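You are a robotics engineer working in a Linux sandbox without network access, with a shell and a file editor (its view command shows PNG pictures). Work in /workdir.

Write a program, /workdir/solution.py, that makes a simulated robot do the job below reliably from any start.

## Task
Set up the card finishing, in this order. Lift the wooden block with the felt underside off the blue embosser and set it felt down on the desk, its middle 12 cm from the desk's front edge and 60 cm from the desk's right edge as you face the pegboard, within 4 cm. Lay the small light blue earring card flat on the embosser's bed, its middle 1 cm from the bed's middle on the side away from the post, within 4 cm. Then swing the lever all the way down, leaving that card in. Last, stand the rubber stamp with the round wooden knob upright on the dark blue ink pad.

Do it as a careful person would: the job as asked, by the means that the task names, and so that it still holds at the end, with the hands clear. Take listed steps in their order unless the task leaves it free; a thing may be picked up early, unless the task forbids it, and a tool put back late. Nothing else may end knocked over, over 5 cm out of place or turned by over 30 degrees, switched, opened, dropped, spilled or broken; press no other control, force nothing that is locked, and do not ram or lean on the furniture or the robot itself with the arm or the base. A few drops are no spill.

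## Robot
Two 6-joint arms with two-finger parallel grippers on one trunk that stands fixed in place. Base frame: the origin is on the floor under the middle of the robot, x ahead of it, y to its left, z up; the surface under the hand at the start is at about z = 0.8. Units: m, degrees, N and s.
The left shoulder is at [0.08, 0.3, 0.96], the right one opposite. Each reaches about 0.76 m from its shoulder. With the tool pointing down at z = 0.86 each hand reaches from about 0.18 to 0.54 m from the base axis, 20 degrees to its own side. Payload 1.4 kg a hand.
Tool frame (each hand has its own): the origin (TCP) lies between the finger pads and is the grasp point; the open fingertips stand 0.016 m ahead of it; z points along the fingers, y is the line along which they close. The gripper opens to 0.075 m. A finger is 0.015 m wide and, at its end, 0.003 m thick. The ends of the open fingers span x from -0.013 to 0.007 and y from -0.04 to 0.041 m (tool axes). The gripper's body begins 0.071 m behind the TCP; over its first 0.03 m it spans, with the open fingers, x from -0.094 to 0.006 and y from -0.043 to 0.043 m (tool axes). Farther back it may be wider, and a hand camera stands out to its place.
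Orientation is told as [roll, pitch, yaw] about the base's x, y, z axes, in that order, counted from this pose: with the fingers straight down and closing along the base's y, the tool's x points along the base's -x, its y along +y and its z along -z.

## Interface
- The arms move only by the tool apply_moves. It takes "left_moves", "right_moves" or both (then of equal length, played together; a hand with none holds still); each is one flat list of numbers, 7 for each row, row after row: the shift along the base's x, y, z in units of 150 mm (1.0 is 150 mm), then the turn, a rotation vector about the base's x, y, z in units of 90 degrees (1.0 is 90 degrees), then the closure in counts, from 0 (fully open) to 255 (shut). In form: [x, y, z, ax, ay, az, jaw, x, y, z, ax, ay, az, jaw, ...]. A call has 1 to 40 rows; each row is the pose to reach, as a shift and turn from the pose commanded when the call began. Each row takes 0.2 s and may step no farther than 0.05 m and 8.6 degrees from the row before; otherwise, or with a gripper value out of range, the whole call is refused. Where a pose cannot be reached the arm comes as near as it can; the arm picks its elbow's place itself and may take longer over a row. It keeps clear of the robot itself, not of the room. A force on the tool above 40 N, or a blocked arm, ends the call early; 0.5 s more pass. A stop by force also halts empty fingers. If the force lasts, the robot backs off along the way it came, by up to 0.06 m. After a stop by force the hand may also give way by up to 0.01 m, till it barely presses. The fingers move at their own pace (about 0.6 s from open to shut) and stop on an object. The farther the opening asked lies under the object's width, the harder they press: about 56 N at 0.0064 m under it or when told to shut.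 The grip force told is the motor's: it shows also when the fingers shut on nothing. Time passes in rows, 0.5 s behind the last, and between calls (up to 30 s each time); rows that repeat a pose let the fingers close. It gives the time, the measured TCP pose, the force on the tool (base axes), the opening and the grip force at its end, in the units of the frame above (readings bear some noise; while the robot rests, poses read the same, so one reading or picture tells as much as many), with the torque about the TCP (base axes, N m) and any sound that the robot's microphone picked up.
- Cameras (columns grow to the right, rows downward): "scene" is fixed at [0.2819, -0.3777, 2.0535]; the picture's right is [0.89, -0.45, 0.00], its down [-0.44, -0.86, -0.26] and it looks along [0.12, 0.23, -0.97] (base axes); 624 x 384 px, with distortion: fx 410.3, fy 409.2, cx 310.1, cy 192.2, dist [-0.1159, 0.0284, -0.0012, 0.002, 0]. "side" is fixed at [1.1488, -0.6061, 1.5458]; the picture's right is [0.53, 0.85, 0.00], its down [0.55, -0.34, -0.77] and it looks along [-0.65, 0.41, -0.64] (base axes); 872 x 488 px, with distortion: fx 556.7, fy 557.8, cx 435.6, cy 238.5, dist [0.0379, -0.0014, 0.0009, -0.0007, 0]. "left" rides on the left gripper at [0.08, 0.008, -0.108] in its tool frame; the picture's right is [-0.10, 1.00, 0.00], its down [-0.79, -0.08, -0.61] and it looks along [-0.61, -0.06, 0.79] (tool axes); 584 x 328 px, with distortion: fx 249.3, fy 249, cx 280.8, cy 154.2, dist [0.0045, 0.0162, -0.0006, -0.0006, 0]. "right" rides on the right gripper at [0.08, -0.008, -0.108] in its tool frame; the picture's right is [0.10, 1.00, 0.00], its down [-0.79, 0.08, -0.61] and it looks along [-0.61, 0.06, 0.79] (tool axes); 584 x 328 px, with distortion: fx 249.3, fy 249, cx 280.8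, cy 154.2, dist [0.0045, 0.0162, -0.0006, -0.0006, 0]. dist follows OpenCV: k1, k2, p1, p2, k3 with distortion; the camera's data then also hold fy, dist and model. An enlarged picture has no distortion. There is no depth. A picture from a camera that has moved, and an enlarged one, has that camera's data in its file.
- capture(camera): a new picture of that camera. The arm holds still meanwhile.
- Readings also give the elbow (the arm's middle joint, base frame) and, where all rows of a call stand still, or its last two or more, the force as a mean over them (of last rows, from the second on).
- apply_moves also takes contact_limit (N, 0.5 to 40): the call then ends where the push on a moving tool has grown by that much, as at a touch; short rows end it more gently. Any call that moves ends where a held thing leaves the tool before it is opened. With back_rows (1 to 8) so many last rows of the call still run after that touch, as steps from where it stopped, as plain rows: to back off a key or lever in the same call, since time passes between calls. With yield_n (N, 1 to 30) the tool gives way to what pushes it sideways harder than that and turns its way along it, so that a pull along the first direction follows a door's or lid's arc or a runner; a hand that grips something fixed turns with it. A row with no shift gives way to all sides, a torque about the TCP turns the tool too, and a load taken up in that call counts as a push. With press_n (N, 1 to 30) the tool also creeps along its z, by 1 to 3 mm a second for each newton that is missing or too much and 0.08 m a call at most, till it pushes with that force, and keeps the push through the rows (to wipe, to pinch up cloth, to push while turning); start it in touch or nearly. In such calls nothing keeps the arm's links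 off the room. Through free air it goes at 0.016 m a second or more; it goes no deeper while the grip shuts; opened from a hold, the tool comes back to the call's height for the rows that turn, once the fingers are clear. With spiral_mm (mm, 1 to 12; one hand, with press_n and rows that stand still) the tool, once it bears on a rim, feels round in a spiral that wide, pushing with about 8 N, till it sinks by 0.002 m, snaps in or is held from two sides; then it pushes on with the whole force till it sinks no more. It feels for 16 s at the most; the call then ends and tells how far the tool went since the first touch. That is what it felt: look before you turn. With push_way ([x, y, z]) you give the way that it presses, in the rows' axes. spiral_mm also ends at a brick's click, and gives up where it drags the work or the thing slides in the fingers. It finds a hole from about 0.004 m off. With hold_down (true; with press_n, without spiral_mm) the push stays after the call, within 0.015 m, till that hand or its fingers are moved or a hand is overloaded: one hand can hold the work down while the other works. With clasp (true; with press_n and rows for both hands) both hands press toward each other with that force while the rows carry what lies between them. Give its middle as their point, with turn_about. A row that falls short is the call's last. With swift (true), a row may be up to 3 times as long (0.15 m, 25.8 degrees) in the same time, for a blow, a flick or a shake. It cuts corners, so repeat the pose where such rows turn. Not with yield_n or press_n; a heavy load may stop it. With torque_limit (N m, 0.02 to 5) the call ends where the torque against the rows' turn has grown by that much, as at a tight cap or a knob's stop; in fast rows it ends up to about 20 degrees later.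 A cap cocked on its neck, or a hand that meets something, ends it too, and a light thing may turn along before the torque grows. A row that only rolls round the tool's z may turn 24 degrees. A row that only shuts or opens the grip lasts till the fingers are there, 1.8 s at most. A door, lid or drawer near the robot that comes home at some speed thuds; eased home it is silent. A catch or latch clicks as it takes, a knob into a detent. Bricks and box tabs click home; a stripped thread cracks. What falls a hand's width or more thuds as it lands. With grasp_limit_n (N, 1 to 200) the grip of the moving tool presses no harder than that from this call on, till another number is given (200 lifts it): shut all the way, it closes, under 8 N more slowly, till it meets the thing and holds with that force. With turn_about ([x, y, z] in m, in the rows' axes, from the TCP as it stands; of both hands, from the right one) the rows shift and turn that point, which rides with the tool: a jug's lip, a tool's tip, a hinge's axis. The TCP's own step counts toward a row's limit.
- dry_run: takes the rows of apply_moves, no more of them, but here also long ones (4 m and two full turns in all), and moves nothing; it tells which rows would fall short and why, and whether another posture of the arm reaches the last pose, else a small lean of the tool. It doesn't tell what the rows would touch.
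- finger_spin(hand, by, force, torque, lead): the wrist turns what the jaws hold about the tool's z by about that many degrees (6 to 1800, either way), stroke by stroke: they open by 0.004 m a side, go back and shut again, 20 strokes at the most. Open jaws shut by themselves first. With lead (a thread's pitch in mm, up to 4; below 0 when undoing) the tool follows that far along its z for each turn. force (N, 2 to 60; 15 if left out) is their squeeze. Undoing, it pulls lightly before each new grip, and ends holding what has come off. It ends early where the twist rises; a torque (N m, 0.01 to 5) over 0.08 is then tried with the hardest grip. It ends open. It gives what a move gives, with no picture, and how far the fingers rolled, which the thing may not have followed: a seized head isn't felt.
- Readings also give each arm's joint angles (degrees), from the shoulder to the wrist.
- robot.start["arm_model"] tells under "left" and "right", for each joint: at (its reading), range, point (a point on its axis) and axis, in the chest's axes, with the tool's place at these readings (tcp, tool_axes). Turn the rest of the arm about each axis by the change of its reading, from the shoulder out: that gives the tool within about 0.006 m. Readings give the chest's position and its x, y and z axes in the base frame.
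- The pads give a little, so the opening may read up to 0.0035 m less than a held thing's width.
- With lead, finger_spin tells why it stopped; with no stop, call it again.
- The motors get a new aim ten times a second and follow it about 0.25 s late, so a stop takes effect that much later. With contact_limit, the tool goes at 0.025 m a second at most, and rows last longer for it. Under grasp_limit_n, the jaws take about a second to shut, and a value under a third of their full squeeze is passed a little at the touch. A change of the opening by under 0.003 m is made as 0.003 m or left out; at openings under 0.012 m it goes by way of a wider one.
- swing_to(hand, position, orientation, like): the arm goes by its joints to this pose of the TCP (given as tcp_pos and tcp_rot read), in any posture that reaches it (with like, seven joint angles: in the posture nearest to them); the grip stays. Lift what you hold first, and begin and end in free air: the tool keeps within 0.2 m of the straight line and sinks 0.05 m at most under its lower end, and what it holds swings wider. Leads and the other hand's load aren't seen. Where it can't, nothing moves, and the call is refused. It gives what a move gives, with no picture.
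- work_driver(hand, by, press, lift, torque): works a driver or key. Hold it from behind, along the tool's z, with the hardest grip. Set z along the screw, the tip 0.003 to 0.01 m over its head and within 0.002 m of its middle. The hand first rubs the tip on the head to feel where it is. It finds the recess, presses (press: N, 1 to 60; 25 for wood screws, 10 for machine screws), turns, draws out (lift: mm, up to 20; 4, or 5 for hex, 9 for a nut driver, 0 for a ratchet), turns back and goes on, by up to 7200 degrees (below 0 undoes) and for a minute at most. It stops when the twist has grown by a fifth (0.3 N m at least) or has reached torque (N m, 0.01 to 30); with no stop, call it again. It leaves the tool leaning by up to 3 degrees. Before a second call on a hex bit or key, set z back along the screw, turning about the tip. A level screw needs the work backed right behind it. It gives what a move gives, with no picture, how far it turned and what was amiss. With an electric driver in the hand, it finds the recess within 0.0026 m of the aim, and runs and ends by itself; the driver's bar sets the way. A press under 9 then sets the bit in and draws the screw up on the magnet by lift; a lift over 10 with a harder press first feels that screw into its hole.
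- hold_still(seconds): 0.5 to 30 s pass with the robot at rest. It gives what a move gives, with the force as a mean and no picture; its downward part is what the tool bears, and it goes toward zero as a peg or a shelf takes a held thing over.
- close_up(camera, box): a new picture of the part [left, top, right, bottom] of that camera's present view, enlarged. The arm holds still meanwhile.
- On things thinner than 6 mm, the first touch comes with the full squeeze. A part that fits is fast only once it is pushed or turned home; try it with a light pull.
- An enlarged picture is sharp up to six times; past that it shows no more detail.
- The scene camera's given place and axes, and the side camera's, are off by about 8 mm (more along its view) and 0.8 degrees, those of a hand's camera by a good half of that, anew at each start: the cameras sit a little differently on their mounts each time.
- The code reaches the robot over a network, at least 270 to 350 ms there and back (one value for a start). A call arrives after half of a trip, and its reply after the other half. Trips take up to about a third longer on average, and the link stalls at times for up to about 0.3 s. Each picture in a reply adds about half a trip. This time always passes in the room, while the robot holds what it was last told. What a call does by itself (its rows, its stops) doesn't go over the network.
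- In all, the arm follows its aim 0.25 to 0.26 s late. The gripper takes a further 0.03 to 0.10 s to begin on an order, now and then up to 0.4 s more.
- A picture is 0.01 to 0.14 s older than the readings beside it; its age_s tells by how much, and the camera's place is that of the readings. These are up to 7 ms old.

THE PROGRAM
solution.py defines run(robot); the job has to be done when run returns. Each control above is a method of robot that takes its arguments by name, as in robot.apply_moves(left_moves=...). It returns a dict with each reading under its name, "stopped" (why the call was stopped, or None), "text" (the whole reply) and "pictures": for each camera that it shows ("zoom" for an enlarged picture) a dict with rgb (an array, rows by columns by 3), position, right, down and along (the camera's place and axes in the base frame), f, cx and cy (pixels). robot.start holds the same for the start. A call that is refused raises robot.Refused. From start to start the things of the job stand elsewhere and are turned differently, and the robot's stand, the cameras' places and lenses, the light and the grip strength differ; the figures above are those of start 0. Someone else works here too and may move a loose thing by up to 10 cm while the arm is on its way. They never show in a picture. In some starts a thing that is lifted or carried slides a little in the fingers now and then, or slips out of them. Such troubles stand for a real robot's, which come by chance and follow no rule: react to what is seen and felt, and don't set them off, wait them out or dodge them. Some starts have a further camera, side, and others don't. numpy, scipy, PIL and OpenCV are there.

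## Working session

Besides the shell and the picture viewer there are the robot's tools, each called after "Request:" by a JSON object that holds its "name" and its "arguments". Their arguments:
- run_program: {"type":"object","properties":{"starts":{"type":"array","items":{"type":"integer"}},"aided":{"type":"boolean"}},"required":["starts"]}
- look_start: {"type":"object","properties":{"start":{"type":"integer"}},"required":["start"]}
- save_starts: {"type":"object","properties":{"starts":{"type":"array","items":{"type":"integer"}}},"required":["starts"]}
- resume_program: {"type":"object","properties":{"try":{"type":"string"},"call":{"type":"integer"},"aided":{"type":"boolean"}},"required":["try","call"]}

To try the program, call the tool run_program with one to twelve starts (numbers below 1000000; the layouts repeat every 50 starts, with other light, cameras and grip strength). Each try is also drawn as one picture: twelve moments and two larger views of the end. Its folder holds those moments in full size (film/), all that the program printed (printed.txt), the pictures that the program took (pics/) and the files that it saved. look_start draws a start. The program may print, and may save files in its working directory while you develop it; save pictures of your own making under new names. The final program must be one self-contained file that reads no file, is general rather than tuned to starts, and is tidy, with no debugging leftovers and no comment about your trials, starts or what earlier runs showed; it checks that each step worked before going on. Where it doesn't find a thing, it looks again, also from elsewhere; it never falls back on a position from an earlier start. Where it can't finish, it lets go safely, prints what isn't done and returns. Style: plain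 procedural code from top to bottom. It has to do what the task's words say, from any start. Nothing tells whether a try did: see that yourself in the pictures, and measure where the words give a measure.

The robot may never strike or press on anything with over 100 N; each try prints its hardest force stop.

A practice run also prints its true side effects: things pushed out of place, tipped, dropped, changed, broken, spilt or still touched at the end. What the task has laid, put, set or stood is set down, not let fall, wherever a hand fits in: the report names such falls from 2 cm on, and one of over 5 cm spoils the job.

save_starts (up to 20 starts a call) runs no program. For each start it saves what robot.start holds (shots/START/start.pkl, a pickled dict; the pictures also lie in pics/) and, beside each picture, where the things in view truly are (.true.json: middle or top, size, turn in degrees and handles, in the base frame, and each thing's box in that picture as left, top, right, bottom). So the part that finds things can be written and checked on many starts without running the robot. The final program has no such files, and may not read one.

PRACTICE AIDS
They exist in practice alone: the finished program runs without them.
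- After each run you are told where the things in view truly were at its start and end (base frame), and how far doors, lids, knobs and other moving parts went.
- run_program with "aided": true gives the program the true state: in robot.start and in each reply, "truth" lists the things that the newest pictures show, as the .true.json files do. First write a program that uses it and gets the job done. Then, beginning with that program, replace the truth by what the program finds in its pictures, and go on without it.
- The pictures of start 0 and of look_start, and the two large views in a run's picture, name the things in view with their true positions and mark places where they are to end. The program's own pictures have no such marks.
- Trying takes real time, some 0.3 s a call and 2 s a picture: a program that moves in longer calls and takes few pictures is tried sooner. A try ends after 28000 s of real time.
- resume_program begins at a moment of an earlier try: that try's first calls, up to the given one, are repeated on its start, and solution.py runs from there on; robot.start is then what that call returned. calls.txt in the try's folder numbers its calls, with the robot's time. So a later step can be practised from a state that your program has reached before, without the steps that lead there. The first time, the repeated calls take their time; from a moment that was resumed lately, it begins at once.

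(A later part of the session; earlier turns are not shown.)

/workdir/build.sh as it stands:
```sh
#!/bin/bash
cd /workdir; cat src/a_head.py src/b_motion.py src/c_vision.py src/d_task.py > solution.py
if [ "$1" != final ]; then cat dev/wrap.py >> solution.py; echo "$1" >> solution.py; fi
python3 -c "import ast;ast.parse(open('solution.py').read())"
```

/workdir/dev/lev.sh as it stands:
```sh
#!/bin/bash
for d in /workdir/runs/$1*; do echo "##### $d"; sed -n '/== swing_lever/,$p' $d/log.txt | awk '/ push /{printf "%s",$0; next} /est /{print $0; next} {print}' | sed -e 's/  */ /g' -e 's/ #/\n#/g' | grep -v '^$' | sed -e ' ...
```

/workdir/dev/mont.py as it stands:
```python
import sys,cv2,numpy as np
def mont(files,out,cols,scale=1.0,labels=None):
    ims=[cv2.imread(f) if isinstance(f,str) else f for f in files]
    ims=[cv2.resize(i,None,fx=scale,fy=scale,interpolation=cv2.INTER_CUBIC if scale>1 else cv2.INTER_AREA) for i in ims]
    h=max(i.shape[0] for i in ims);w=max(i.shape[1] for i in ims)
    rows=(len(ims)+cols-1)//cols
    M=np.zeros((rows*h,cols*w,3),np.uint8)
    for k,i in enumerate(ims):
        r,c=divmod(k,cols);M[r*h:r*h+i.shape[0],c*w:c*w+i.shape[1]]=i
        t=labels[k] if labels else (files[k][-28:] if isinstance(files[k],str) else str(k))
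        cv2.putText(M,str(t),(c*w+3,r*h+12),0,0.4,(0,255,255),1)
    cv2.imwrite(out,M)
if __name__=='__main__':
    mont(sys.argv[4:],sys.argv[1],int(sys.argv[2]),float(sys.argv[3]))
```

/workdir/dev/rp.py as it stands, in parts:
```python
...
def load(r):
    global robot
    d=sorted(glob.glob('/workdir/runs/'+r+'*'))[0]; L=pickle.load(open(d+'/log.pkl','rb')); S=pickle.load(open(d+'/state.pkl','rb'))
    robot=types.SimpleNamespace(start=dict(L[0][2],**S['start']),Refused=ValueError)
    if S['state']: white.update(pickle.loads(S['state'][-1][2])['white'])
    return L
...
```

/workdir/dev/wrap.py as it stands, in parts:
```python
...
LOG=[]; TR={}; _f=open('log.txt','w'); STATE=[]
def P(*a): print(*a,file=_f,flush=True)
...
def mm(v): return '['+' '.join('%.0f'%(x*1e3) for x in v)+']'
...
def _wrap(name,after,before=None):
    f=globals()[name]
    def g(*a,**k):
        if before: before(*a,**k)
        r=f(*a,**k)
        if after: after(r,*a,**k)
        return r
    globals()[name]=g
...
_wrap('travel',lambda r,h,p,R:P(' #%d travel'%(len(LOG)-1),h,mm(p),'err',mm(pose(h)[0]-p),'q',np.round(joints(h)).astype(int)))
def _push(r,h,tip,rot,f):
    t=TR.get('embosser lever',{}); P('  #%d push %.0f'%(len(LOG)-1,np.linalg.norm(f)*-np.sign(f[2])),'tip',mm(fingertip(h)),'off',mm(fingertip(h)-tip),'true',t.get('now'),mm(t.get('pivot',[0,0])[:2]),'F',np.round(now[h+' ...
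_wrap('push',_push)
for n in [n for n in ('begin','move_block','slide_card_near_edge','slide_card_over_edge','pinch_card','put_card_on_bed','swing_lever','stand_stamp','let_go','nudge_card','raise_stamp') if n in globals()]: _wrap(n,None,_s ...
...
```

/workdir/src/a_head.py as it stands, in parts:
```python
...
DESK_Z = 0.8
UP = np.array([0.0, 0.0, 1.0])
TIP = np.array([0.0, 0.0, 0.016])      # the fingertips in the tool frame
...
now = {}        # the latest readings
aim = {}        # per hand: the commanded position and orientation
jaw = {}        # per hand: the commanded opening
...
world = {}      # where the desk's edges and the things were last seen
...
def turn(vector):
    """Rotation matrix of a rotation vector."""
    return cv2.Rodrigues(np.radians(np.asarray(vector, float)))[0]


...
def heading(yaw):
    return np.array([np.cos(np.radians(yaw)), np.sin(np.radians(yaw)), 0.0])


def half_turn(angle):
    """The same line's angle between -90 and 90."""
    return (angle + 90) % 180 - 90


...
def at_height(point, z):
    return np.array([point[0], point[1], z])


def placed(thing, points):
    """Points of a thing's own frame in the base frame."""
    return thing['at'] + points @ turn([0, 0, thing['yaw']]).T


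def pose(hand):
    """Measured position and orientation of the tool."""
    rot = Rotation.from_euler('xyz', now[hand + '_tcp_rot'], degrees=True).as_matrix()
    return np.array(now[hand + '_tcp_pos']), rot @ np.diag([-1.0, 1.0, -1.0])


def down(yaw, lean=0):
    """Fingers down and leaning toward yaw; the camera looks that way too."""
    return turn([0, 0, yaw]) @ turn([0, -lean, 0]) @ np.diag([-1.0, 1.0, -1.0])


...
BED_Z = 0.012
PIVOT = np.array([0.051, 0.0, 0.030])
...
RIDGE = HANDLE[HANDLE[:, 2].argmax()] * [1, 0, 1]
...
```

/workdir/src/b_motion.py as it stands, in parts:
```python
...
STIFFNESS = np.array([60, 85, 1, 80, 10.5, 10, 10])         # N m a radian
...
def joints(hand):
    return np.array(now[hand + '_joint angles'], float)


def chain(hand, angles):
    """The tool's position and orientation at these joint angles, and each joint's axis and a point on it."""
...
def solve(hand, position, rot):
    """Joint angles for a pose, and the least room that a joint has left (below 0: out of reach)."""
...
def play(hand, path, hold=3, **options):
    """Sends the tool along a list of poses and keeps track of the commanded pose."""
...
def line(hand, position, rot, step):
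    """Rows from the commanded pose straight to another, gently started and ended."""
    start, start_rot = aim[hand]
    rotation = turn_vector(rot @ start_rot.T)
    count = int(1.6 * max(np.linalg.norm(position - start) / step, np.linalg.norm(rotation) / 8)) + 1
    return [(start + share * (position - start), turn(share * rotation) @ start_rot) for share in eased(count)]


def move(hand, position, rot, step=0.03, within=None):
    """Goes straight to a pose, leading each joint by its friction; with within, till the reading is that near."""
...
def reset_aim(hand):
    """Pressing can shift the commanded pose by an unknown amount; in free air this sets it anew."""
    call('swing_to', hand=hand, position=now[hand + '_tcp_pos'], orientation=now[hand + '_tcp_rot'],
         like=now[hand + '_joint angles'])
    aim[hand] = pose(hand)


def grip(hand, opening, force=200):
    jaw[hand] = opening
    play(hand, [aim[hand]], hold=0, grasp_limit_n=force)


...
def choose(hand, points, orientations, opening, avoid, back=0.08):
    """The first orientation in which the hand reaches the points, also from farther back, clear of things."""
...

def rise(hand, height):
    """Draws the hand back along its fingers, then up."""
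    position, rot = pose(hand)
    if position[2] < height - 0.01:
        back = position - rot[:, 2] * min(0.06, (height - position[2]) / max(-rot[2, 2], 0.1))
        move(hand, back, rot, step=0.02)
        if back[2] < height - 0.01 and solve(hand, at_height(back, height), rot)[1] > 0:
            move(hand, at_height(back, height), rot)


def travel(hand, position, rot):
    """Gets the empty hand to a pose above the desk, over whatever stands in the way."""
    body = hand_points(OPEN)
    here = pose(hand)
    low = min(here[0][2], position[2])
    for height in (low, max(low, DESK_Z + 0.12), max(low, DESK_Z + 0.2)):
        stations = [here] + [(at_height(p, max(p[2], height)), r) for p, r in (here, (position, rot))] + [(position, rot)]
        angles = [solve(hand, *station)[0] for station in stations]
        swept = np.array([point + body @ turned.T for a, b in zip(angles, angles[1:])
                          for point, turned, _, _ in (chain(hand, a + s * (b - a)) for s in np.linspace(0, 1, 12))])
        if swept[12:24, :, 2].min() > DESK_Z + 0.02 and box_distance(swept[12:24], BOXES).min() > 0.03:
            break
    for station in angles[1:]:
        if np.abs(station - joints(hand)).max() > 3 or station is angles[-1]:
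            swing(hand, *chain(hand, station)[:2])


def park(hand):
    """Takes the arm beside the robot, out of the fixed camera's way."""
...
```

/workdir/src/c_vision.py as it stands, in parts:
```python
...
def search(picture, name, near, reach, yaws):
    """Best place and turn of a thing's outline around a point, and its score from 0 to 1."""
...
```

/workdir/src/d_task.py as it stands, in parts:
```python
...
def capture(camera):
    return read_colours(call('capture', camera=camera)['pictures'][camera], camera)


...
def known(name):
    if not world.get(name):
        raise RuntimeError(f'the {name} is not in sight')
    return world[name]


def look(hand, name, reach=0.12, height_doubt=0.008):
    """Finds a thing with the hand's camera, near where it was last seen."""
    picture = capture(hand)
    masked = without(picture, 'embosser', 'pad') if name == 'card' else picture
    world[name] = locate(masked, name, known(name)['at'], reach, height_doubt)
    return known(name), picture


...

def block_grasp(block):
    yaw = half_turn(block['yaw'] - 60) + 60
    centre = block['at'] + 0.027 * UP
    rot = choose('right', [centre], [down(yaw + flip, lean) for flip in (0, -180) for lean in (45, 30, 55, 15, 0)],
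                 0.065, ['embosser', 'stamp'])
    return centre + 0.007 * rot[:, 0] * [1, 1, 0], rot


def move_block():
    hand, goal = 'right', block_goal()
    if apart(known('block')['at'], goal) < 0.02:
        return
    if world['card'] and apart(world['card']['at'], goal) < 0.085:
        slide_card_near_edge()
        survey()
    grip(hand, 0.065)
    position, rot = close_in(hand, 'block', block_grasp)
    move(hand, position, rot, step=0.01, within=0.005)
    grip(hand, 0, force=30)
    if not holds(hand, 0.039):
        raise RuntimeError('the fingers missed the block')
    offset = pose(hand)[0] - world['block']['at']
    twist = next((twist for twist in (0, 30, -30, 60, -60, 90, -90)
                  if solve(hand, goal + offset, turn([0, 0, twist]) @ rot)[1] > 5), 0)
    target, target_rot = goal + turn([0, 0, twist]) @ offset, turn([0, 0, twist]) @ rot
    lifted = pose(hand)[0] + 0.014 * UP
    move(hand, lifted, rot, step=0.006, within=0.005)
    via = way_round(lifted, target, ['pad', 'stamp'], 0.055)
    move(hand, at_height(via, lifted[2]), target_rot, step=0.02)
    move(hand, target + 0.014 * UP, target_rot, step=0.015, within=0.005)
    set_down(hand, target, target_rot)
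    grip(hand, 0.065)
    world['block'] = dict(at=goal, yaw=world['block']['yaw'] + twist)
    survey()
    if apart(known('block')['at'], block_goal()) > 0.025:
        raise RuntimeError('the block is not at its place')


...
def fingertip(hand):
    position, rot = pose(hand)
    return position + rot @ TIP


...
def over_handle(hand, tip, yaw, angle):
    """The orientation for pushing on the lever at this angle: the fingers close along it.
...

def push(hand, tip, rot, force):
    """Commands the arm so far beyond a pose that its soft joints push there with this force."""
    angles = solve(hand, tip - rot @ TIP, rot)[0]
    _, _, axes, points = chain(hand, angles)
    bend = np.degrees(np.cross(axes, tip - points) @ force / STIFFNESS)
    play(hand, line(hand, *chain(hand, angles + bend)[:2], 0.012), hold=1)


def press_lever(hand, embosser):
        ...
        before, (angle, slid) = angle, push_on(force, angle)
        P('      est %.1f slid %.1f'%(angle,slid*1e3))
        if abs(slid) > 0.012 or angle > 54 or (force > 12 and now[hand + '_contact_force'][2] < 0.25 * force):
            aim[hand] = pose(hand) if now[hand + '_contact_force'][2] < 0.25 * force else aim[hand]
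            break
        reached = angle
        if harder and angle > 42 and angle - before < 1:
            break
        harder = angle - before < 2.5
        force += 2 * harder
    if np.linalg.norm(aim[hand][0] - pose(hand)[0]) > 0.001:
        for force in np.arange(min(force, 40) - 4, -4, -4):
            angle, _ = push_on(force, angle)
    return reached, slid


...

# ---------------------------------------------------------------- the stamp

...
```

Request:
{"name": "run_program", "arguments": {"starts": [0,8,35], "aided": true}}

```text
start 0: the program ran to its end; ended at 52 s after 19 calls; force stops 0; side effects: none; picture: runs/019_start0/film.png
truly, at the start (base frame, m): felt wiping block middle [0.545, -0.045, 0.829], turned -90.0 degrees; desk front top [0.48, -0.05, 0.8], turned -90.0 degrees; earring card middle [0.431, -0.15, 0.8], turned -35.0 degrees; embosser bed top [0.56, 0.0, 0.812], turned -90.0 degrees; embosser lever middle [0.584, 0.0, 0.88], turned to -0.0 degrees (shut 0.0, open 45.0); rubber stamp middle [0.478, 0.204, 0.839], turned 108.0 degrees; ink pad middle [0.38, 0.093, 0.807], turned 147.0 degrees; blue jar lid middle [0.665, 0.315, 0.867], turned -90.0 degrees; blue bead jar middle [0.665, 0.315, 0.835], turned -90.0 degrees; red jar lid middle [0.665, 0.24, 0.867], turned -90.0 degrees; red bead jar middle [0.665, 0.24, 0.835], turned -90.0 degrees; white jar lid middle [0.665, 0.39, 0.867], turned -90.0 degrees; white bead jar middle [0.665, 0.39, 0.835], turned -90.0 degrees; bangle middle [0.67, 0.48, 0.803], turned -90.0 degrees; card embosser middle [0.565, 0.0, 0.821], turned -90.0 degrees; wide shallow drawer middle [0.543, -0.039, 0.698], slid to 0.0 (shut 0.0, open 0.36)
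truly, at the end (base frame, m): felt wiping block middle [0.545, -0.045, 0.829], turned -90.0 degrees; desk front top [0.48, -0.05, 0.8], turned -90.0 degrees; earring card middle [0.431, -0.15, 0.8], turned -35.0 degrees; embosser bed top [0.56, 0.0, 0.812], turned -90.0 degrees; embosser lever middle [0.584, 0.0, 0.88], turned to -0.0 degrees (shut 0.0, open 45.0); rubber stamp middle [0.478, 0.204, 0.839], turned 108.0 degrees; ink pad middle [0.38, 0.093, 0.807], turned 147.0 degrees; card embosser middle [0.565, 0.0, 0.821], turned -90.0 degrees; wide shallow drawer middle [0.543, -0.039, 0.698], slid to 0.0 (shut 0.0, open 0.36); pliers middle [0.808, -0.222, 0.808], turned -82.0 degrees; red jar lid middle [0.665, 0.24, 0.867], turned -90.0 degrees; red bead jar middle [0.665, 0.24, 0.835], turned -90.0 degrees; index card middle [0.895, -0.06, 0.801], turned -90.0 degrees; tare key middle [0.889, -0.27, 0.818], slid to -0.0 (shut 0.0, open 0.002); resin pendant middle [0.78, 0.24, 0.803], turned 0.0 degrees; blue jar lid middle [0.665, 0.315, 0.867], turned -90.0 degrees
truly, parts that move: embosser lever turns from 0 (shut) to 45 (open) degrees: -0 at the start, -0 to -0 on the way, -0 at the end; wide shallow drawer slides from 0 (shut) to 360 (open) mm: 0 at the start, 0 to 0 on the way, 0 at the end; right top drawer slides from 0 (shut) to 360 (open) mm: 0 at the start, 0 to 0 on the way, 0 at the end; tare key slides from 0 (shut) to 2 (open) mm: -0 at the start, -0 to -0 on the way, -0 at the end
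FAILED

start 8: the program ran to its end; ended at 62 s after 24 calls; force stops 0; side effects: none; picture: runs/019_start8/film.png
truly, at the start (base frame, m): felt wiping block middle [0.545, -0.095, 0.829], turned -90.0 degrees; desk front top [0.48, -0.1, 0.8], turned -90.0 degrees; earring card middle [0.432, -0.2, 0.8], turned -142.0 degrees; embosser bed top [0.56, -0.05, 0.812], turned -90.0 degrees; embosser lever middle [0.584, -0.05, 0.88], turned to -0.0 degrees (shut 0.0, open 45.0); rubber stamp middle [0.542, 0.149, 0.839], turned -165.0 degrees; ink pad middle [0.374, 0.089, 0.807], turned -58.0 degrees; blue jar lid middle [0.665, 0.265, 0.867], turned -90.0 degrees; white jar lid middle [0.665, 0.34, 0.867], turned -90.0 degrees; blue bead jar middle [0.665, 0.265, 0.835], turned -90.0 degrees; white bead jar middle [0.665, 0.34, 0.835], turned -90.0 degrees; red jar lid middle [0.665, 0.19, 0.867], turned -90.0 degrees; red bead jar middle [0.665, 0.19, 0.835], turned -90.0 degrees; card embosser middle [0.565, -0.05, 0.821], turned -90.0 degrees; bangle middle [0.67, 0.43, 0.803], turned -90.0 degrees; wide shallow drawer middle [0.543, -0.089, 0.698], slid to 0.0 (shut 0.0, open 0.36)
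truly, at the end (base frame, m): felt wiping block middle [0.447, -0.298, 0.817], turned -90.0 degrees; desk front top [0.48, -0.1, 0.8], turned -90.0 degrees; earring card middle [0.432, -0.2, 0.8], turned -142.0 degrees; embosser bed top [0.56, -0.05, 0.812], turned -90.0 degrees; embosser lever middle [0.584, -0.05, 0.88], turned to -0.0 degrees (shut 0.0, open 45.0); rubber stamp middle [0.542, 0.149, 0.839], turned -165.0 degrees; ink pad middle [0.374, 0.089, 0.807], turned -58.0 degrees; wide shallow drawer middle [0.543, -0.089, 0.698], slid to 0.0 (shut 0.0, open 0.36); card embosser middle [0.565, -0.05, 0.821], turned -90.0 degrees; index card middle [0.665, -0.57, 0.801], turned -90.0 degrees; pliers middle [0.808, -0.272, 0.808], turned -82.0 degrees; index card middle [0.76, -0.57, 0.801], turned -90.0 degrees; right top drawer middle [0.54, -0.675, 0.672], slid to 0.0 (shut 0.0, open 0.36); bead dish middle [0.875, -0.4, 0.818], turned -90.0 degrees; tare key middle [0.889, -0.32, 0.818], slid to -0.0 (shut 0.0, open 0.002)
truly, parts that move: embosser lever turns from 0 (shut) to 45 (open) degrees: -0 at the start, -0 to -0 on the way, -0 at the end; wide shallow drawer slides from 0 (shut) to 360 (open) mm: 0 at the start, 0 to 0 on the way, 0 at the end; tare key slides from 0 (shut) to 2 (open) mm: -0 at the start, -0 to -0 on the way, -0 at the end; right top drawer slides from 0 (shut) to 360 (open) mm: 0 at the start, 0 to 0 on the way, 0 at the end
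FAILED

start 35: the program ran to its end; ended at 135 s after 61 calls; force stops 0; side effects: embosser lever is still touched; picture: runs/019_start35/film.png
truly, at the start (base frame, m): felt wiping block middle [0.545, 0.005, 0.829], turned -90.0 degrees; desk front top [0.48, 0.0, 0.8], turned -90.0 degrees; earring card middle [0.605, -0.11, 0.8], turned -74.0 degrees; embosser bed top [0.56, 0.05, 0.812], turned -90.0 degrees; embosser lever middle [0.584, 0.05, 0.88], turned to -0.0 degrees (shut 0.0, open 45.0); rubber stamp middle [0.514, 0.169, 0.839], turned 45.0 degrees; ink pad middle [0.386, 0.275, 0.807], turned -44.0 degrees; red jar lid middle [0.665, 0.29, 0.867], turned -90.0 degrees; red bead jar middle [0.665, 0.29, 0.835], turned -90.0 degrees; blue jar lid middle [0.665, 0.365, 0.867], turned -90.0 degrees; blue bead jar middle [0.665, 0.365, 0.835], turned -90.0 degrees; white jar lid middle [0.665, 0.44, 0.867], turned -90.0 degrees; white bead jar middle [0.665, 0.44, 0.835], turned -90.0 degrees; card embosser middle [0.565, 0.05, 0.821], turned -90.0 degrees; index card middle [0.665, -0.47, 0.801], turned -90.0 degrees; bangle middle [0.67, 0.53, 0.803], turned -90.0 degrees
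truly, at the end (base frame, m): felt wiping block middle [0.442, -0.197, 0.817], turned -88.0 degrees; desk front top [0.48, 0.0, 0.8], turned -90.0 degrees; earring card middle [0.605, -0.11, 0.8], turned -74.0 degrees; embosser bed top [0.554, 0.049, 0.812], turned -90.0 degrees; embosser lever middle [0.578, 0.049, 0.88], turned to -0.0 degrees (shut 0.0, open 45.0); rubber stamp middle [0.514, 0.169, 0.839], turned 45.0 degrees; ink pad middle [0.386, 0.275, 0.807], turned -44.0 degrees; card embosser middle [0.559, 0.049, 0.821], turned -90.0 degrees; wide shallow drawer middle [0.543, 0.011, 0.698], slid to 0.0 (shut 0.0, open 0.36); red jar lid middle [0.665, 0.29, 0.867], turned -90.0 degrees; red bead jar middle [0.665, 0.29, 0.835], turned -90.0 degrees; blue jar lid middle [0.665, 0.365, 0.867], turned -90.0 degrees; blue bead jar middle [0.665, 0.365, 0.835], turned -90.0 degrees; pliers middle [0.808, -0.172, 0.808], turned -82.0 degrees; resin pendant middle [0.78, 0.29, 0.803], turned 0.0 degrees; index card middle [0.895, -0.01, 0.801], turned -90.0 degrees
truly, parts that move: embosser lever turns from 0 (shut) to 45 (open) degrees: -0 at the start, -0 to 20.7 on the way, -0 at the end; right top drawer slides from 0 (shut) to 360 (open) mm: 0 at the start, 0 to 0 on the way, 0 at the end; wide shallow drawer slides from 0 (shut) to 360 (open) mm: 0 at the start, 0 to 0 on the way, 0 at the end; tare key slides from 0 (shut) to 2 (open) mm: -0 at the start, -0 to -0 on the way, -0 at the end; spray bottle trigger turns from 0 (shut) to 20 (open) degrees: -0 at the start, -0 to -0 on the way, -0 at the end
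FAILED
```

```bash
cd /workdir; dev/lev.sh 019
```

```text
##### /workdir/runs/019_start0
##### /workdir/runs/019_start35
== swing_lever
#31 t=79
#32 grip 0.006 -> 0.0059 0.0 
#34 travel left [541 64 991] err [-1 3 4] q [ 17 49 0 37 80 76 107]
#35 left sees embosser [570 48 791] y1 tilt 3 4 a0.85 v0.92 err [5 -2 -9] yaw 1
#39 move [556 53 962] err [-2 0 -1] 0 * 
#40 left sees embosser [571 49 790] y1 tilt 3 4 a0.85 v0.64 err [6 -1 -10] yaw 1
#44 move [558 54 953] err [-1 1 1] 0 * 
#45 left sees embosser [572 53 791] y1 tilt 2 4 a0.86 v0.61 err [7 3 -9] yaw 1
#46 move [559 58 938] err [-3 -2 6] 1 
#48 push 4 off [-1 3 -1] true -0.0 [616 50] F [ 2 -1 4] dq [0 2 1 1 1] g 5.9 1 est 0.5 slid 0.8
#49 push 6 off [-1 3 -1] true -0.0 [616 50] F [1 0 6] dq [0 2 2 1 2] g 6.2 2 est 0.7 slid 0.7
#50 push 8 off [-1 3 -1] true -0.0 [616 50] F [1 0 8] dq [0 3 1 2 3] g 6.2 2 est 1.0 slid 0.7
#51 push 10 off [-1 3 -1] true -0.0 [616 50] F [-2 1 9] dq [0 4 2 3 4] g 6.2 2 est 1.1 slid 1.0
#52 push 12 off [-1 3 -2] true -0.0 [616 50] F [-2 1 11] dq [0 4 2 3 5] g 6.2 2 est 1.2 slid 1.1
#53 push 14 off [-1 4 -2] true -0.0 [616 50] F [-4 2 12] dq [0 5 3 4 6] g 6.2 3 est 1.2 slid 1.4
#54 push 16 off [-1 5 -3] true -0.0 [616 50] F [-1 0 16] dq [0 6 3 4 7] g 6.2 3 est 1.3 slid 1.3
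#55 push 18 off [-0 5 -2] true 0.0 [616 50] F [ 0 -1 18] dq [0 6 4 4 8] g 6.4 3 est 1.0 slid 1.6
#56 push 20 off [-4 6 -4] true 0.8 [616 50] F [-5 1 17] dq [0 7 3 5 9] g 6.4 4 est 2.3 slid 1.9
#57 push 22 off [-6 6 -6] true 3.5 [616 50] F [-3 1 19] dq [ 0 8 4 5 10] g 7.0 6 est 4.6 slid 2.3
#58 push 24 off [-12 7 -11] true 10.0 [616 50] F [-4 0 20] dq [ 0 8 5 3 10] g 7.6 10 est 10.6 slid 3.1
#59 push 24 off [-11 7 -10] true 15.3 [616 50] F [-3 1 20] dq [ 0 7 5 2 10] g 7.0 8 est 15.4 slid 4.1
#60 push 24 off [-10 8 -10] true 20.7 [616 50] F [-3 1 20] dq [0 7 5 1 8] g 6.7 6 est 19.8 slid 4.3
#61 STOPPED stopped in row 1 (left hand): the held thing left the tool; the commanded pose is now the measured one
osser['yaw'], angle), -force * turn(SLANT * axis) @ UP)
 ~~~~^^^^^^^^^^^^^^^^^^^^^^^^^^^^^^^^^^^^^^^^^^^^^^^^^^^^^^^^^^^^^^^^^^^^^^^^^^^^^^^^^^^^^^^^^^^^^
 File "solution.py", line 1084, in g
 r=f(*a,**k)
 play(hand, line(hand, *chain(hand, angles + bend)[:2], 0.012), hold=1)
 ~~~~^^^^^^^^^^^^^^^^^^^^^^^^^^^^^^^^^^^^^^^^^^^^^^^^^^^^^^^^^^^^^^^^^^
 File "solution.py", line 192, in play
 raise RuntimeError(reply['stopped'])
RuntimeError: stopped in row 1 (left hand): the held thing left the tool; the commanded pose is now the measured one
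END t=134 card[605 -110 800] y-74 t0 block[442 -197 817] y-88 t0 pad[386 275 807] y-44 t0 stamp[514 169 839] y45 t0 embosser[559 49 821] y-90 t0
##### /workdir/runs/019_start8
```

```bash
cd /workdir; tail -22 runs/019_start0/log.txt; tail -22 runs/019_start8/log.txt; sed -i 's/        capture(hand)\n        reached/XX/' src/d_task.py; python3 - <<'E'
s=open('/workdir/src/d_task.py').read()
s=s.replace("        capture(hand)\n        reached","        capture(hand)\n        jaw[hand] = 0.0077\n        reached")
open('/workdir/src/d_task.py','w').write(s)
E
./build.sh "RESUME=('019_start35',31,'swing_lever()')"
```

```text
 #9 travel right [489 -89 948] err [-1 -2 5] q [ 26  46   0  45  74  84 -23]
 #10 right sees embosser [569 -7 795] y-6 tilt -2 3 a0.90 v1.00 err [4 -7 -5] yaw -6
 #12 travel right [373 -600 1000] err [1 1 -2] q [-44  43   0  40  87  91   6]
== move_block #13 t=38
 #14 grip 0.065 -> 0.065 0.0 block[545 -45 829] y-90 t0
 #16 travel right [547 -114 896] err [1 -3 2] q [ 11  52   0  52  64  46 -74]
 #17 right sees block [544 -48 805] y-94 tilt -2 5 a1.00 v1.00 err [-1 -3 -7] yaw -4
 #18 move [541 -91 859] err [-0 -0 -2] 0  
 #19 right sees block [544 -43 802] y-93 tilt -1 6 a0.92 v1.00 err [-1 2 -10] yaw -3
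, rot = close_in(hand, 'block', block_grasp)
                    ~~~~~~~~^^^^^^^^^^^^^^^^^^^^^^^^^^^^
  File "solution.py", line 674, in close_in
    position, rot = grasp_pose(look(hand, name)[0])
                    ~~~~~~~~~~^^^^^^^^^^^^^^^^^^^^^
  File "solution.py", line 715, in block_grasp
    rot = choose('right', [centre], [down(yaw + flip, lean) for flip in (0, -180) for lean in (45, 30, 55, 15, 0)],
                 0.065, ['embosser', 'stamp'])
  File "solution.py", line 294, in choose
    raise RuntimeError('no way to get the hand there')
RuntimeError: no way to get the hand there

END t=51 card[431 -150 800] y-35 t0 block[545 -45 829] y-90 t0 pad[380 93 807] y147 t0 stamp[478 204 839] y108 t0 embosser[565 0 821] y-90 t0
module>
  File "solution.py", line 1084, in g
    r=f(*a,**k)
  File "solution.py", line 745, in move_block
    survey()
    ~~~~~~^^
  File "solution.py", line 650, in survey
    park(hand)
    ~~~~^^^^^^
  File "solution.py", line 329, in park
    rise(hand, DESK_Z + 0.13)
    ~~~~^^^^^^^^^^^^^^^^^^^^^
  File "solution.py", line 302, in rise
    move(hand, back, rot, step=0.02)
    ~~~~^^^^^^^^^^^^^^^^^^^^^^^^^^^^
  File "solution.py", line 1084, in g
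    r=f(*a,**k)
  File "solution.py", line 211, in move
    raise RuntimeError('a pose is out of reach')
RuntimeError: a pose is out of reach

END t=62 card[432 -200 800] y-142 t0 block[447 -298 817] y-90 t0 pad[374 89 807] y-58 t0 stamp[542 149 839] y-165 t0 embosser[565 -50 821] y-90 t0
```

Request:
{"name": "resume_program", "arguments": {"try": "019_start35", "call": 31, "aided": true}}

```text
start 35: the program ran to its end; ended at 132 s after 30 calls; force stops 0; side effects: embosser lever is still touched; picture: runs/020_start35/film.png
truly, at the start (base frame, m): felt wiping block middle [0.545, 0.005, 0.829], turned -90.0 degrees; desk front top [0.48, 0.0, 0.8], turned -90.0 degrees; earring card middle [0.605, -0.11, 0.8], turned -74.0 degrees; embosser bed top [0.56, 0.05, 0.812], turned -90.0 degrees; embosser lever middle [0.584, 0.05, 0.88], turned to -0.0 degrees (shut 0.0, open 45.0); rubber stamp middle [0.514, 0.169, 0.839], turned 45.0 degrees; ink pad middle [0.386, 0.275, 0.807], turned -44.0 degrees; red jar lid middle [0.665, 0.29, 0.867], turned -90.0 degrees; red bead jar middle [0.665, 0.29, 0.835], turned -90.0 degrees; blue jar lid middle [0.665, 0.365, 0.867], turned -90.0 degrees; blue bead jar middle [0.665, 0.365, 0.835], turned -90.0 degrees; white jar lid middle [0.665, 0.44, 0.867], turned -90.0 degrees; white bead jar middle [0.665, 0.44, 0.835], turned -90.0 degrees; card embosser middle [0.565, 0.05, 0.821], turned -90.0 degrees; index card middle [0.665, -0.47, 0.801], turned -90.0 degrees; bangle middle [0.67, 0.53, 0.803], turned -90.0 degrees
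truly, at the end (base frame, m): felt wiping block middle [0.442, -0.197, 0.817], turned -88.0 degrees; desk front top [0.48, 0.0, 0.8], turned -90.0 degrees; earring card middle [0.605, -0.11, 0.8], turned -74.0 degrees; embosser bed top [0.552, 0.049, 0.812], turned -90.0 degrees; embosser lever middle [0.576, 0.049, 0.88], turned to -0.0 degrees (shut 0.0, open 45.0); rubber stamp middle [0.514, 0.169, 0.839], turned 45.0 degrees; ink pad middle [0.386, 0.275, 0.807], turned -44.0 degrees; card embosser middle [0.557, 0.049, 0.821], turned -90.0 degrees; wide shallow drawer middle [0.543, 0.011, 0.698], slid to 0.0 (shut 0.0, open 0.36); red jar lid middle [0.665, 0.29, 0.867], turned -90.0 degrees; red bead jar middle [0.665, 0.29, 0.835], turned -90.0 degrees; blue jar lid middle [0.665, 0.365, 0.867], turned -90.0 degrees; blue bead jar middle [0.665, 0.365, 0.835], turned -90.0 degrees; pliers middle [0.808, -0.172, 0.808], turned -82.0 degrees; resin pendant middle [0.78, 0.29, 0.803], turned 0.0 degrees; index card middle [0.895, -0.01, 0.801], turned -90.0 degrees
truly, parts that move: embosser lever turns from 0 (shut) to 45 (open) degrees: -0 at the start, -0 to 21.5 on the way, -0 at the end; right top drawer slides from 0 (shut) to 360 (open) mm: 0 at the start, 0 to 0 on the way, 0 at the end; wide shallow drawer slides from 0 (shut) to 360 (open) mm: 0 at the start, 0 to 0 on the way, 0 at the end; tare key slides from 0 (shut) to 2 (open) mm: -0 at the start, -0 to -0 on the way, -0 at the end; spray bottle trigger turns from 0 (shut) to 20 (open) degrees: -0 at the start, -0 to -0 on the way, -0 at the end
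FAILED
```

```bash
cd /workdir; dev/lev.sh 020
```

```text
##### /workdir/runs/020_start35
== swing_lever
#0 t=80
#1 grip 0.006 -> 0.0059 0.1 
#3 travel left [541 64 991] err [-1 2 3] q [ 17 49 0 37 79 76 107]
#4 left sees embosser [569 48 791] y1 tilt 3 4 a0.85 v0.93 err [4 -2 -9] yaw 1
#5 move [555 53 962] err [0 0 0] 0 * 
#6 left sees embosser [571 49 790] y1 tilt 3 4 a0.89 v0.65 err [6 -1 -10] yaw 1
#10 move [558 54 953] err [-1 -1 -4] 0 * 
#11 left sees embosser [570 51 791] y1 tilt 2 4 a0.86 v0.61 err [5 1 -9] yaw 1
#12 move [557 55 938] err [-2 -1 6] 1 
#14 push 4 off [-1 2 -2] true -0.0 [616 50] F [ 6 -1 7] dq [0 1 1 1 1] g 7.8 1 est 0.8 slid -0.2
#15 push 6 off [-0 2 -2] true -0.0 [616 50] F [-2 1 5] dq [0 2 2 1 3] g 7.8 1 est 0.9 slid -0.1
#16 push 8 off [-1 1 -2] true -0.0 [616 50] F [ 6 -1 9] dq [0 3 2 2 4] g 7.8 1 est 1.1 slid 0.3
#17 push 10 off [-0 3 -2] true -0.0 [616 50] F [-2 1 8] dq [0 4 1 3 5] g 8.1 2 est 1.2 slid -0.1
#18 push 12 off [-1 3 -3] true -0.0 [616 50] F [ 1 0 11] dq [0 4 2 4 5] g 8.1 2 est 1.4 slid 0.3
#19 push 14 off [-0 3 -3] true -0.0 [616 50] F [-3 1 12] dq [0 5 3 4 6] g 8.1 3 est 1.5 slid 0.4
#20 push 16 off [-0 4 -3] true -0.0 [616 50] F [-4 1 14] dq [0 5 4 4 7] g 8.1 2 est 1.6 slid 0.5
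#21 push 18 off [-1 4 -4] true -0.0 [616 50] F [-2 0 16] dq [0 6 5 4 8] g 8.1 3 est 1.8 slid 0.8
#22 push 20 off [-1 5 -4] true 0.1 [616 50] F [-4 2 17] dq [0 7 4 6 9] g 8.1 4 est 2.2 slid 1.2
#23 push 22 off [-6 6 -8] true 3.7 [616 50] F [-1 1 21] dq [ 0 7 6 3 10] g 9.0 7 est 5.2 slid 0.6
#24 push 22 off [-6 5 -8] true 7.1 [616 50] F [-5 1 19] dq [ 0 7 4 4 10] g 9.2 8 est 8.3 slid 1.3
#25 push 22 off [-2 5 -4] true 7.6 [616 50] F [-4 2 20] dq [0 7 4 4 9] g 9.2 10 est 9.0 slid 1.9
#26 push 24 off [-7 7 -9] true 11.8 [616 50] F [-4 1 21] dq [0 8 5 3 9] g 9.0 8 est 12.6 slid 1.7
#27 push 24 off [-8 7 -9] true 15.8 [616 50] F [-7 2 19] dq [0 8 4 3 9] g 8.7 5 est 16.2 slid 2.6
#28 push 24 off [-6 7 -8] true 19.1 [616 50] F [-4 1 20] dq [0 8 3 3 8] g 8.4 5 est 19.0 slid 2.9
#29 push 24 off [-6 7 -7] true 21.5 [616 50] F [-3 1 21] dq [0 8 4 2 7] g 8.4 4 est 21.2 slid 3.1
#30 STOPPED stopped in row 3 (left hand): the held thing left the tool; the commanded pose is now the measured one
osser['yaw'], angle), -force * turn(SLANT * axis) @ UP)
 ~~~~^^^^^^^^^^^^^^^^^^^^^^^^^^^^^^^^^^^^^^^^^^^^^^^^^^^^^^^^^^^^^^^^^^^^^^^^^^^^^^^^^^^^^^^^^^^^^
 File "solution.py", line 1085, in g
 r=f(*a,**k)
 play(hand, line(hand, *chain(hand, angles + bend)[:2], 0.012), hold=1)
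 ~~~~^^^^^^^^^^^^^^^^^^^^^^^^^^^^^^^^^^^^^^^^^^^^^^^^^^^^^^^^^^^^^^^^^^
 File "solution.py", line 192, in play
 raise RuntimeError(reply['stopped'])
RuntimeError: stopped in row 3 (left hand): the held thing left the tool; the commanded pose is now the measured one
END t=131 card[605 -110 800] y-74 t0 block[442 -197 817] y-88 t0 pad[386 275 807] y-44 t0 stamp[514 169 839] y45 t0 embosser[557 49 821] y-90 t0
```

```bash
cd /workdir; python3 - <<'E'
s=open('/workdir/src/d_task.py').read()
s=s.replace("        jaw[hand] = 0.0077\n","")
s=s.replace("        harder = angle - before < 2.5\n","        jaw[hand] += 0.0003 * (12 < angle < 33)\n        harder = angle - before < 2.5\n")
open('/workdir/src/d_task.py','w').write(s)
E
./build.sh "RESUME=('019_start35',31,'swing_lever()')"
```

```text
(no output)
```

Request:
{"name": "resume_program", "arguments": {"try": "019_start35", "call": 31, "aided": true}}

```text
start 35: the program ran to its end; ended at 156 s after 44 calls; force stops 0; side effects: none; picture: runs/021_start35/film.png
truly, at the start (base frame, m): felt wiping block middle [0.545, 0.005, 0.829], turned -90.0 degrees; desk front top [0.48, 0.0, 0.8], turned -90.0 degrees; earring card middle [0.605, -0.11, 0.8], turned -74.0 degrees; embosser bed top [0.56, 0.05, 0.812], turned -90.0 degrees; embosser lever middle [0.584, 0.05, 0.88], turned to -0.0 degrees (shut 0.0, open 45.0); rubber stamp middle [0.514, 0.169, 0.839], turned 45.0 degrees; ink pad middle [0.386, 0.275, 0.807], turned -44.0 degrees; red jar lid middle [0.665, 0.29, 0.867], turned -90.0 degrees; red bead jar middle [0.665, 0.29, 0.835], turned -90.0 degrees; blue jar lid middle [0.665, 0.365, 0.867], turned -90.0 degrees; blue bead jar middle [0.665, 0.365, 0.835], turned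 -90.0 degrees; white jar lid middle [0.665, 0.44, 0.867], turned -90.0 degrees; white bead jar middle [0.665, 0.44, 0.835], turned -90.0 degrees; card embosser middle [0.565, 0.05, 0.821], turned -90.0 degrees; index card middle [0.665, -0.47, 0.801], turned -90.0 degrees; bangle middle [0.67, 0.53, 0.803], turned -90.0 degrees
truly, at the end (base frame, m): felt wiping block middle [0.442, -0.197, 0.817], turned -88.0 degrees; desk front top [0.48, 0.0, 0.8], turned -90.0 degrees; earring card middle [0.605, -0.11, 0.8], turned -74.0 degrees; embosser bed top [0.561, 0.05, 0.812], turned -90.0 degrees; embosser lever middle [0.585, 0.05, 0.88], turned to -0.0 degrees (shut 0.0, open 45.0); rubber stamp middle [0.514, 0.169, 0.839], turned 45.0 degrees; ink pad middle [0.386, 0.275, 0.807], turned -44.0 degrees; card embosser middle [0.566, 0.05, 0.821], turned -90.0 degrees; wide shallow drawer middle [0.543, 0.011, 0.698], slid to 0.0 (shut 0.0, open 0.36); red jar lid middle [0.665, 0.29, 0.867], turned -90.0 degrees; red bead jar middle [0.665, 0.29, 0.835], turned -90.0 degrees; blue jar lid middle [0.665, 0.365, 0.867], turned -90.0 degrees; blue bead jar middle [0.665, 0.365, 0.835], turned -90.0 degrees; pliers middle [0.808, -0.172, 0.808], turned -82.0 degrees; resin pendant middle [0.78, 0.29, 0.803], turned 0.0 degrees; index card middle [0.895, -0.01, 0.801], turned -90.0 degrees
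truly, parts that move: embosser lever turns from 0 (shut) to 45 (open) degrees: -0 at the start, -0 to 45 on the way, -0 at the end; wide shallow drawer slides from 0 (shut) to 360 (open) mm: 0 at the start, 0 to 0 on the way, 0 at the end; spray bottle trigger turns from 0 (shut) to 20 (open) degrees: -0 at the start, -0 to -0 on the way, -0 at the end
FAILED
```

```bash
cd /workdir; dev/lev.sh 021 | tail -n +20
```

```text
#22 push 20 off [-1 4 -3] true 0.3 [616 50] F [-4 2 20] dq [0 7 3 5 9] g 6.4 4 est 2.1 slid 1.9
#23 push 22 off [-6 6 -6] true 3.4 [616 50] F [-2 1 20] dq [ 0 7 5 4 10] g 6.7 6 est 4.7 slid 1.9
#24 push 22 off [-8 5 -7] true 6.7 [616 50] F [-5 2 19] dq [ 0 7 5 4 10] g 7.0 8 est 8.0 slid 2.6
#25 push 22 off [-4 5 -4] true 7.6 [616 50] F [-5 2 18] dq [ 0 8 3 5 10] g 7.3 8 est 9.0 slid 3.0
#26 push 24 off [-10 7 -11] true 13.8 [616 50] F [-6 2 20] dq [0 7 5 2 9] g 7.0 8 est 14.0 slid 3.0
#27 push 24 off [-11 7 -11] true 19.1 [616 50] F [-1 1 22] dq [0 7 5 2 9] g 6.7 5 est 19.2 slid 4.0
#28 push 24 off [-7 7 -7] true 22.1 [616 50] F [-6 2 20] dq [0 8 3 2 7] g 6.4 4 est 21.7 slid 4.9
#29 push 26 off [-12 9 -14] true 29.5 [616 50] F [-5 2 21] dq [0 7 5 1 7] g 6.2 2 est 27.7 slid 4.9
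#30 push 26 off [-8 7 -9] true 32.5 [616 50] F [-4 3 22] dq [0 8 5 0 6] g 8.4 0 est 30.7 slid 5.0
#31 push 26 off [-8 8 -9] true 36.2 [616 50] F [-4 3 21] dq [0 8 4 0 6] g 8.1 0 est 33.8 slid 5.5
#32 push 26 off [-6 8 -8] true 38.5 [616 50] F [-3 4 22] dq [0 9 3 0 5] g 8.1 0 est 35.7 slid 5.0
#33 push 28 off [-8 9 -12] true 42.6 [616 50] F [-4 2 22] dq [ 0 7 6 -2 5] g 8.1 0 est 39.3 slid 5.1
#34 push 28 off [-7 9 -9] true 44.8 [616 50] F [-4 1 23] dq [ 0 8 5 -2 5] g 8.1 0 est 41.5 slid 5.5
#35 push 30 off [-6 10 -7] true 45.0 [616 50] F [-1 1 27] dq [ 0 8 7 -4 5] g 8.1 0 est 42.6 slid 5.2
#36 push 32 off [-6 10 -8] true 45.0 [616 50] F [-4 2 29] dq [ 0 9 7 -4 6] g 8.1 0 est 43.6 slid 5.5
osser['yaw'], angle), -force * turn(SLANT * axis) @ UP)
 ~~~~^^^^^^^^^^^^^^^^^^^^^^^^^^^^^^^^^^^^^^^^^^^^^^^^^^^^^^^^^^^^^^^^^^^^^^^^^^^^^^^^^^^^^^^^^^^^^
 File "solution.py", line 1085, in g
 r=f(*a,**k)
 play(hand, line(hand, *chain(hand, angles + bend)[:2], 0.012), hold=1)
 ~~~~^^^^^^^^^^^^^^^^^^^^^^^^^^^^^^^^^^^^^^^^^^^^^^^^^^^^^^^^^^^^^^^^^^
 File "solution.py", line 192, in play
 raise RuntimeError(reply['stopped'])
RuntimeError: stopped in row 5 (left hand): the held thing left the tool; the commanded pose is now the measured one
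END t=156 card[605 -110 800] y-74 t0 block[442 -197 817] y-88 t0 pad[386 275 807] y-44 t0 stamp[514 169 839] y45 t0 embosser[566 50 821] y-90 t0
```

```bash
cd /workdir; sed -n '/#36 push/,$p' runs/021_start35/log.txt | head -14; python3 - <<'E'
exec(open('/workdir/dev/rp.py').read())
L=load('021')
for i in range(24,45):
    k,o=L[i][1],L[i][2]; print(i,len(k['left_moves'])//7,k['left_moves'][6],o['clock'],o['left_finger_gap'],o['left_gripper_force'],[l for l in o['text'].split('\n') if ':' not in l or 'ound' in l])
E
```

```text
  #36 push 32 tip [496 61 850] off [-6 10 -8] true 45.0 [616 50] F [-4  2 29] dq [ 0  9  7 -4  6] g 8.1 0
      est 43.6 slid 5.5
  #37 push 28 tip [497 60 853] off [-5 9 -2] true 45.0 [616 50] F [-2  1 27] dq [ 0  9  5 -3  5] g 8.1 0
  #38 push 24 tip [499 59 856] off [-3 8 -2] true 44.9 [616 50] F [-2  2 23] dq [ 0  7  6 -3  4] g 8.1 0
  #39 push 20 tip [503 58 868] off [-0 7 8] true 38.4 [616 50] F [-2  3 22] dq [ 0  7  4 -2  3] g 8.1 0
  #40 push 16 tip [514 58 889] off [7 7 18] true 26.3 [616 50] F [-2  3 20] dq [1 7 4 0 3] g 8.7 3
  #41 push 12 tip [554 54 914] off [37 2 24] true -0.0 [617 50] F [-1  2 13] dq [1 5 5 6 0] g 16.8 56
  #42 push 8 tip [559 53 917] off [9 1 -6] true -0.0 [617 50] F [-3  0  4] dq [-1  2  2  4  1] g 16.8 57
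  #43 push 4 tip [560 51 920] off [7 -1 -7] true -0.0 [617 50] F [-5  1  0] dq [-1  1  1  3  0] g 16.5 55
#44 STOPPED stopped in row 5 (left hand): the held thing left the tool; the commanded pose is now the measured one
osser['yaw'], angle), -force * turn(SLANT * axis) @ UP)
    ~~~~^^^^^^^^^^^^^^^^^^^^^^^^^^^^^^^^^^^^^^^^^^^^^^^^^^^^^^^^^^^^^^^^^^^^^^^^^^^^^^^^^^^^^^^^^^^^^
  File "solution.py", line 1085, in g
    r=f(*a,**k)
24 2 233.0 123.2 0.007 8.0 []
25 2 233.0 124.6 0.0073 8.4 []
26 3 233.0 126.1 0.007 7.6 []
27 3 232.0 127.7 0.0067 5.1 []
28 2 231.0 129.0 0.0064 4.3 []
29 3 230.0 130.5 0.0062 1.9 []
30 3 229.0 132.0 0.0084 0.3 []
31 2 228.0 133.3 0.0081 0.0 []
32 2 228.0 134.6 0.0081 0.1 []
33 3 228.0 136.1 0.0081 0.0 []
34 2 228.0 137.3 0.0081 0.1 []
35 3 228.0 138.8 0.0081 0.1 []
36 3 228.0 140.2 0.0081 0.0 []
37 3 228.0 141.7 0.0081 0.0 []
38 4 228.0 143.4 0.0081 0.1 []
39 4 228.0 145.0 0.0081 0.0 []
40 5 228.0 146.9 0.0087 3.4 []
41 6 228.0 149.5 0.0168 56.5 []
42 8 228.0 152.0 0.0168 57.1 []
43 5 228.0 154.0 0.0165 55.3 []
44 5 228.0 156.1 0.007 0.0 []
```

```bash
cd /workdir; python3 - <<'E'
s=open('src/d_task.py').read()
a=s.index('def push('); b=s.index('# ---------------------------------------------------------------- the stamp')
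new='''def pushing(hand, tip, rot, force):
    """The pose to command, so far beyond the real one that the soft joints push with this force."""
    angles = solve(hand, tip - rot @ TIP, rot)[0]
    _, _, axes, points = chain(hand, angles)
    return chain(hand, angles + np.degrees(np.cross(axes, tip - points) @ force / STIFFNESS))[:2]


def push(hand, path):
    """Plays rows with the fingers eased open by a hair, as the handle has to roll between their tips."""
    jaw[hand] = ASTRIDE + 0.0003
    play(hand, path, hold=0)
    jaw[hand] = ASTRIDE
    play(hand, [aim[hand]], hold=0)


def press_lever(hand, embosser):
    """Pushes harder and harder till the lever stands at its stop, then lets it come back gently.

    Gives whether it got there, and how far the fingertips have slid outward on the handle.
    """
    pivot, axis = placed(embosser, PIVOT), heading(embosser['yaw'] - 90)
    arm = fingertip(hand) - pivot

    def command(force, angle):
        tip = pivot + turn(np.clip(angle, 0, 48) * axis) @ arm
        way = turn(np.interp(angle, (0, 30), (-4, 3)) * axis) @ -UP
        return pushing(hand, tip, over_handle(hand, tip, embosser['yaw'], angle), force * way)

    force, angle, harder, stalls, done = 4, 0, False, 0, False
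    while force < 40:
        force += 2 * harder
        push(hand, line(hand, *command(force, angle), 0.012))
        offset = fingertip(hand) + SAG * force * UP - pivot
        offset -= (offset - arm) @ axis * axis
        gain = np.degrees(np.arctan2(np.cross(arm, offset) @ axis, arm @ offset)) - angle
        angle, slid = angle + gain, np.linalg.norm(offset) - np.linalg.norm(arm)
        P('      est %.1f slid %.1f F %d'%(angle,slid*1e3,force))
        if force > 12 and now[hand + '_contact_force'][2] < 0.25 * force:
            reset_aim(hand)
            return False, slid
        stalls = stalls + 1 if harder and gain < 1.8 else 0
        done = angle < 50 and (stalls >= 1 and angle > 41 or stalls >= 2 and angle > 38)
        if done or abs(slid) > 0.012 or angle >= 50:
            break
        harder = gain < 2.5
    way_back = [command(force * share, back) for share, back in np.linspace((0.8, angle), (0.42, 0), 24)]
    push(hand, way_back + [command(force * share, 0) for share in np.linspace(0.35, -0.1, 6)])
    return done, slid


ASTRIDE, SAG = 0.0065, 0.00022


def swing_lever():
    """Two fingertips astride the handle's ridge push nearly straight down, so the embosser can't slide."""
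    hand = 'left' if known('embosser')['at'][1] > 0.025 else 'right'
    park('right' if hand == 'left' else 'left')
    grip(hand, ASTRIDE)
    inward = 0
    for _ in range(1):
        ridge = placed(world['embosser'], RIDGE)
        rot = over_handle(hand, ridge + 0.04 * UP, world['embosser']['yaw'], 0)
        travel(hand, ridge + 0.04 * UP - rot @ TIP, rot)
        for height in (0.02, 0.012, -0.004):
            embosser, _ = look(hand, 'embosser', 0.12 if height > 0.015 else 0.02)
            ridge = placed(embosser, RIDGE + [inward, 0, 0])
            rot = over_handle(hand, ridge + max(height, 0.012) * UP, embosser['yaw'], 0)
            move(hand, ridge + height * UP - rot @ TIP, rot, step=0.008, within=0.002 if height > 0 else None)
        capture(hand)
        done, slid = press_lever(hand, embosser)
        tip = at_height(fingertip(hand), ridge[2] + 0.025)
        rot = over_handle(hand, tip, embosser['yaw'], 0)
        push(hand, line(hand, aim[hand][0] + tip - rot @ TIP - pose(hand)[0], rot, 0.015))
        reset_aim(hand)
        P('REACHED',done,slid)


'''
s=s[:a]+new+s[b:]
old=s[s.index("def block_grasp"):s.index("def move_block")]
s=s.replace(old,'''def block_grasp(block):
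    yaw = half_turn(block['yaw'] - 60) + 60
    orientations = [down(yaw + flip, lean) for flip in (0, -180) for lean in (45, 30, 55, 15, 0)]
    rot = choose('right', [at_height(block['at'], DESK_Z + BED_Z + 0.027)], orientations, 0.065, ['embosser', 'stamp'])
    return block['at'] + 0.027 * UP + 0.007 * rot[:, 0] * [1, 1, 0], rot


''')
open('src/d_task.py','w').write(s)
s=open('src/b_motion.py').read()
old=s[s.index("def rise("):s.index("def travel(")]
s=s.replace(old,'''def rise(hand, height):
    """Draws the hand back along its fingers, then up, as well as it can reach."""
    position, rot = pose(hand)
    back = position - rot[:, 2] * min(0.06, (height - position[2]) / max(-rot[2, 2], 0.1))
    for point in (back, at_height(back, height)):
        if pose(hand)[0][2] < height - 0.01:
            play(hand, line(hand, *chain(hand, solve(hand, point, rot)[0])[:2], 0.025))


''')
open('src/b_motion.py','w').write(s)
s=open('dev/wrap.py').read()
a=s.index('def _push'); b=s.index("_wrap('push'")
s=s[:a]+'''def _push(r,h,path):
    t=TR.get('embosser lever',{}); P('  #%d push'%(len(LOG)-1),'tip',mm(fingertip(h)),'true',t.get('now'),mm(t.get('pivot',[0,0])[:2]),'F',np.round(now[h+'_contact_force']).astype(int),'dq',np.round(solve(h,*aim[h])[0]-joints(h)).astype(int)[[3,4,5]],'g %.1f %.0f'%(now[h+'_finger_gap']*1e3,now[h+'_gripper_force']))
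'''+s[b:]
open('dev/wrap.py','w').write(s)
E
cat > dev/lev.sh <<'E'
#!/bin/bash
for d in /workdir/runs/$1*; do echo "##### $d"; sed -n '/== swing_lever/,/== stand/p' $d/log.txt | python3 -c "
import sys,re
t=sys.stdin.read(); t=re.sub(r'\n +est',' est',t); t=re.sub(r' +',' ',t); t=re.sub(r'push tip \[[^]]*\] ','',t)
for l in t.split('\n'):
    m=re.search(r'true (\S+).* F (\d+)$',l)
    if m and m[1]!='None' and float(m[1])<0.05 and int(m[2])<13 and int(m[2])>4: continue
    if ' move ' in l or 'travel' in l or 'grip ' in l: continue
    print(l)"; done
E
./build.sh "ONLY='begin();move_block();swing_lever()'"
```

```text
(no output)
```

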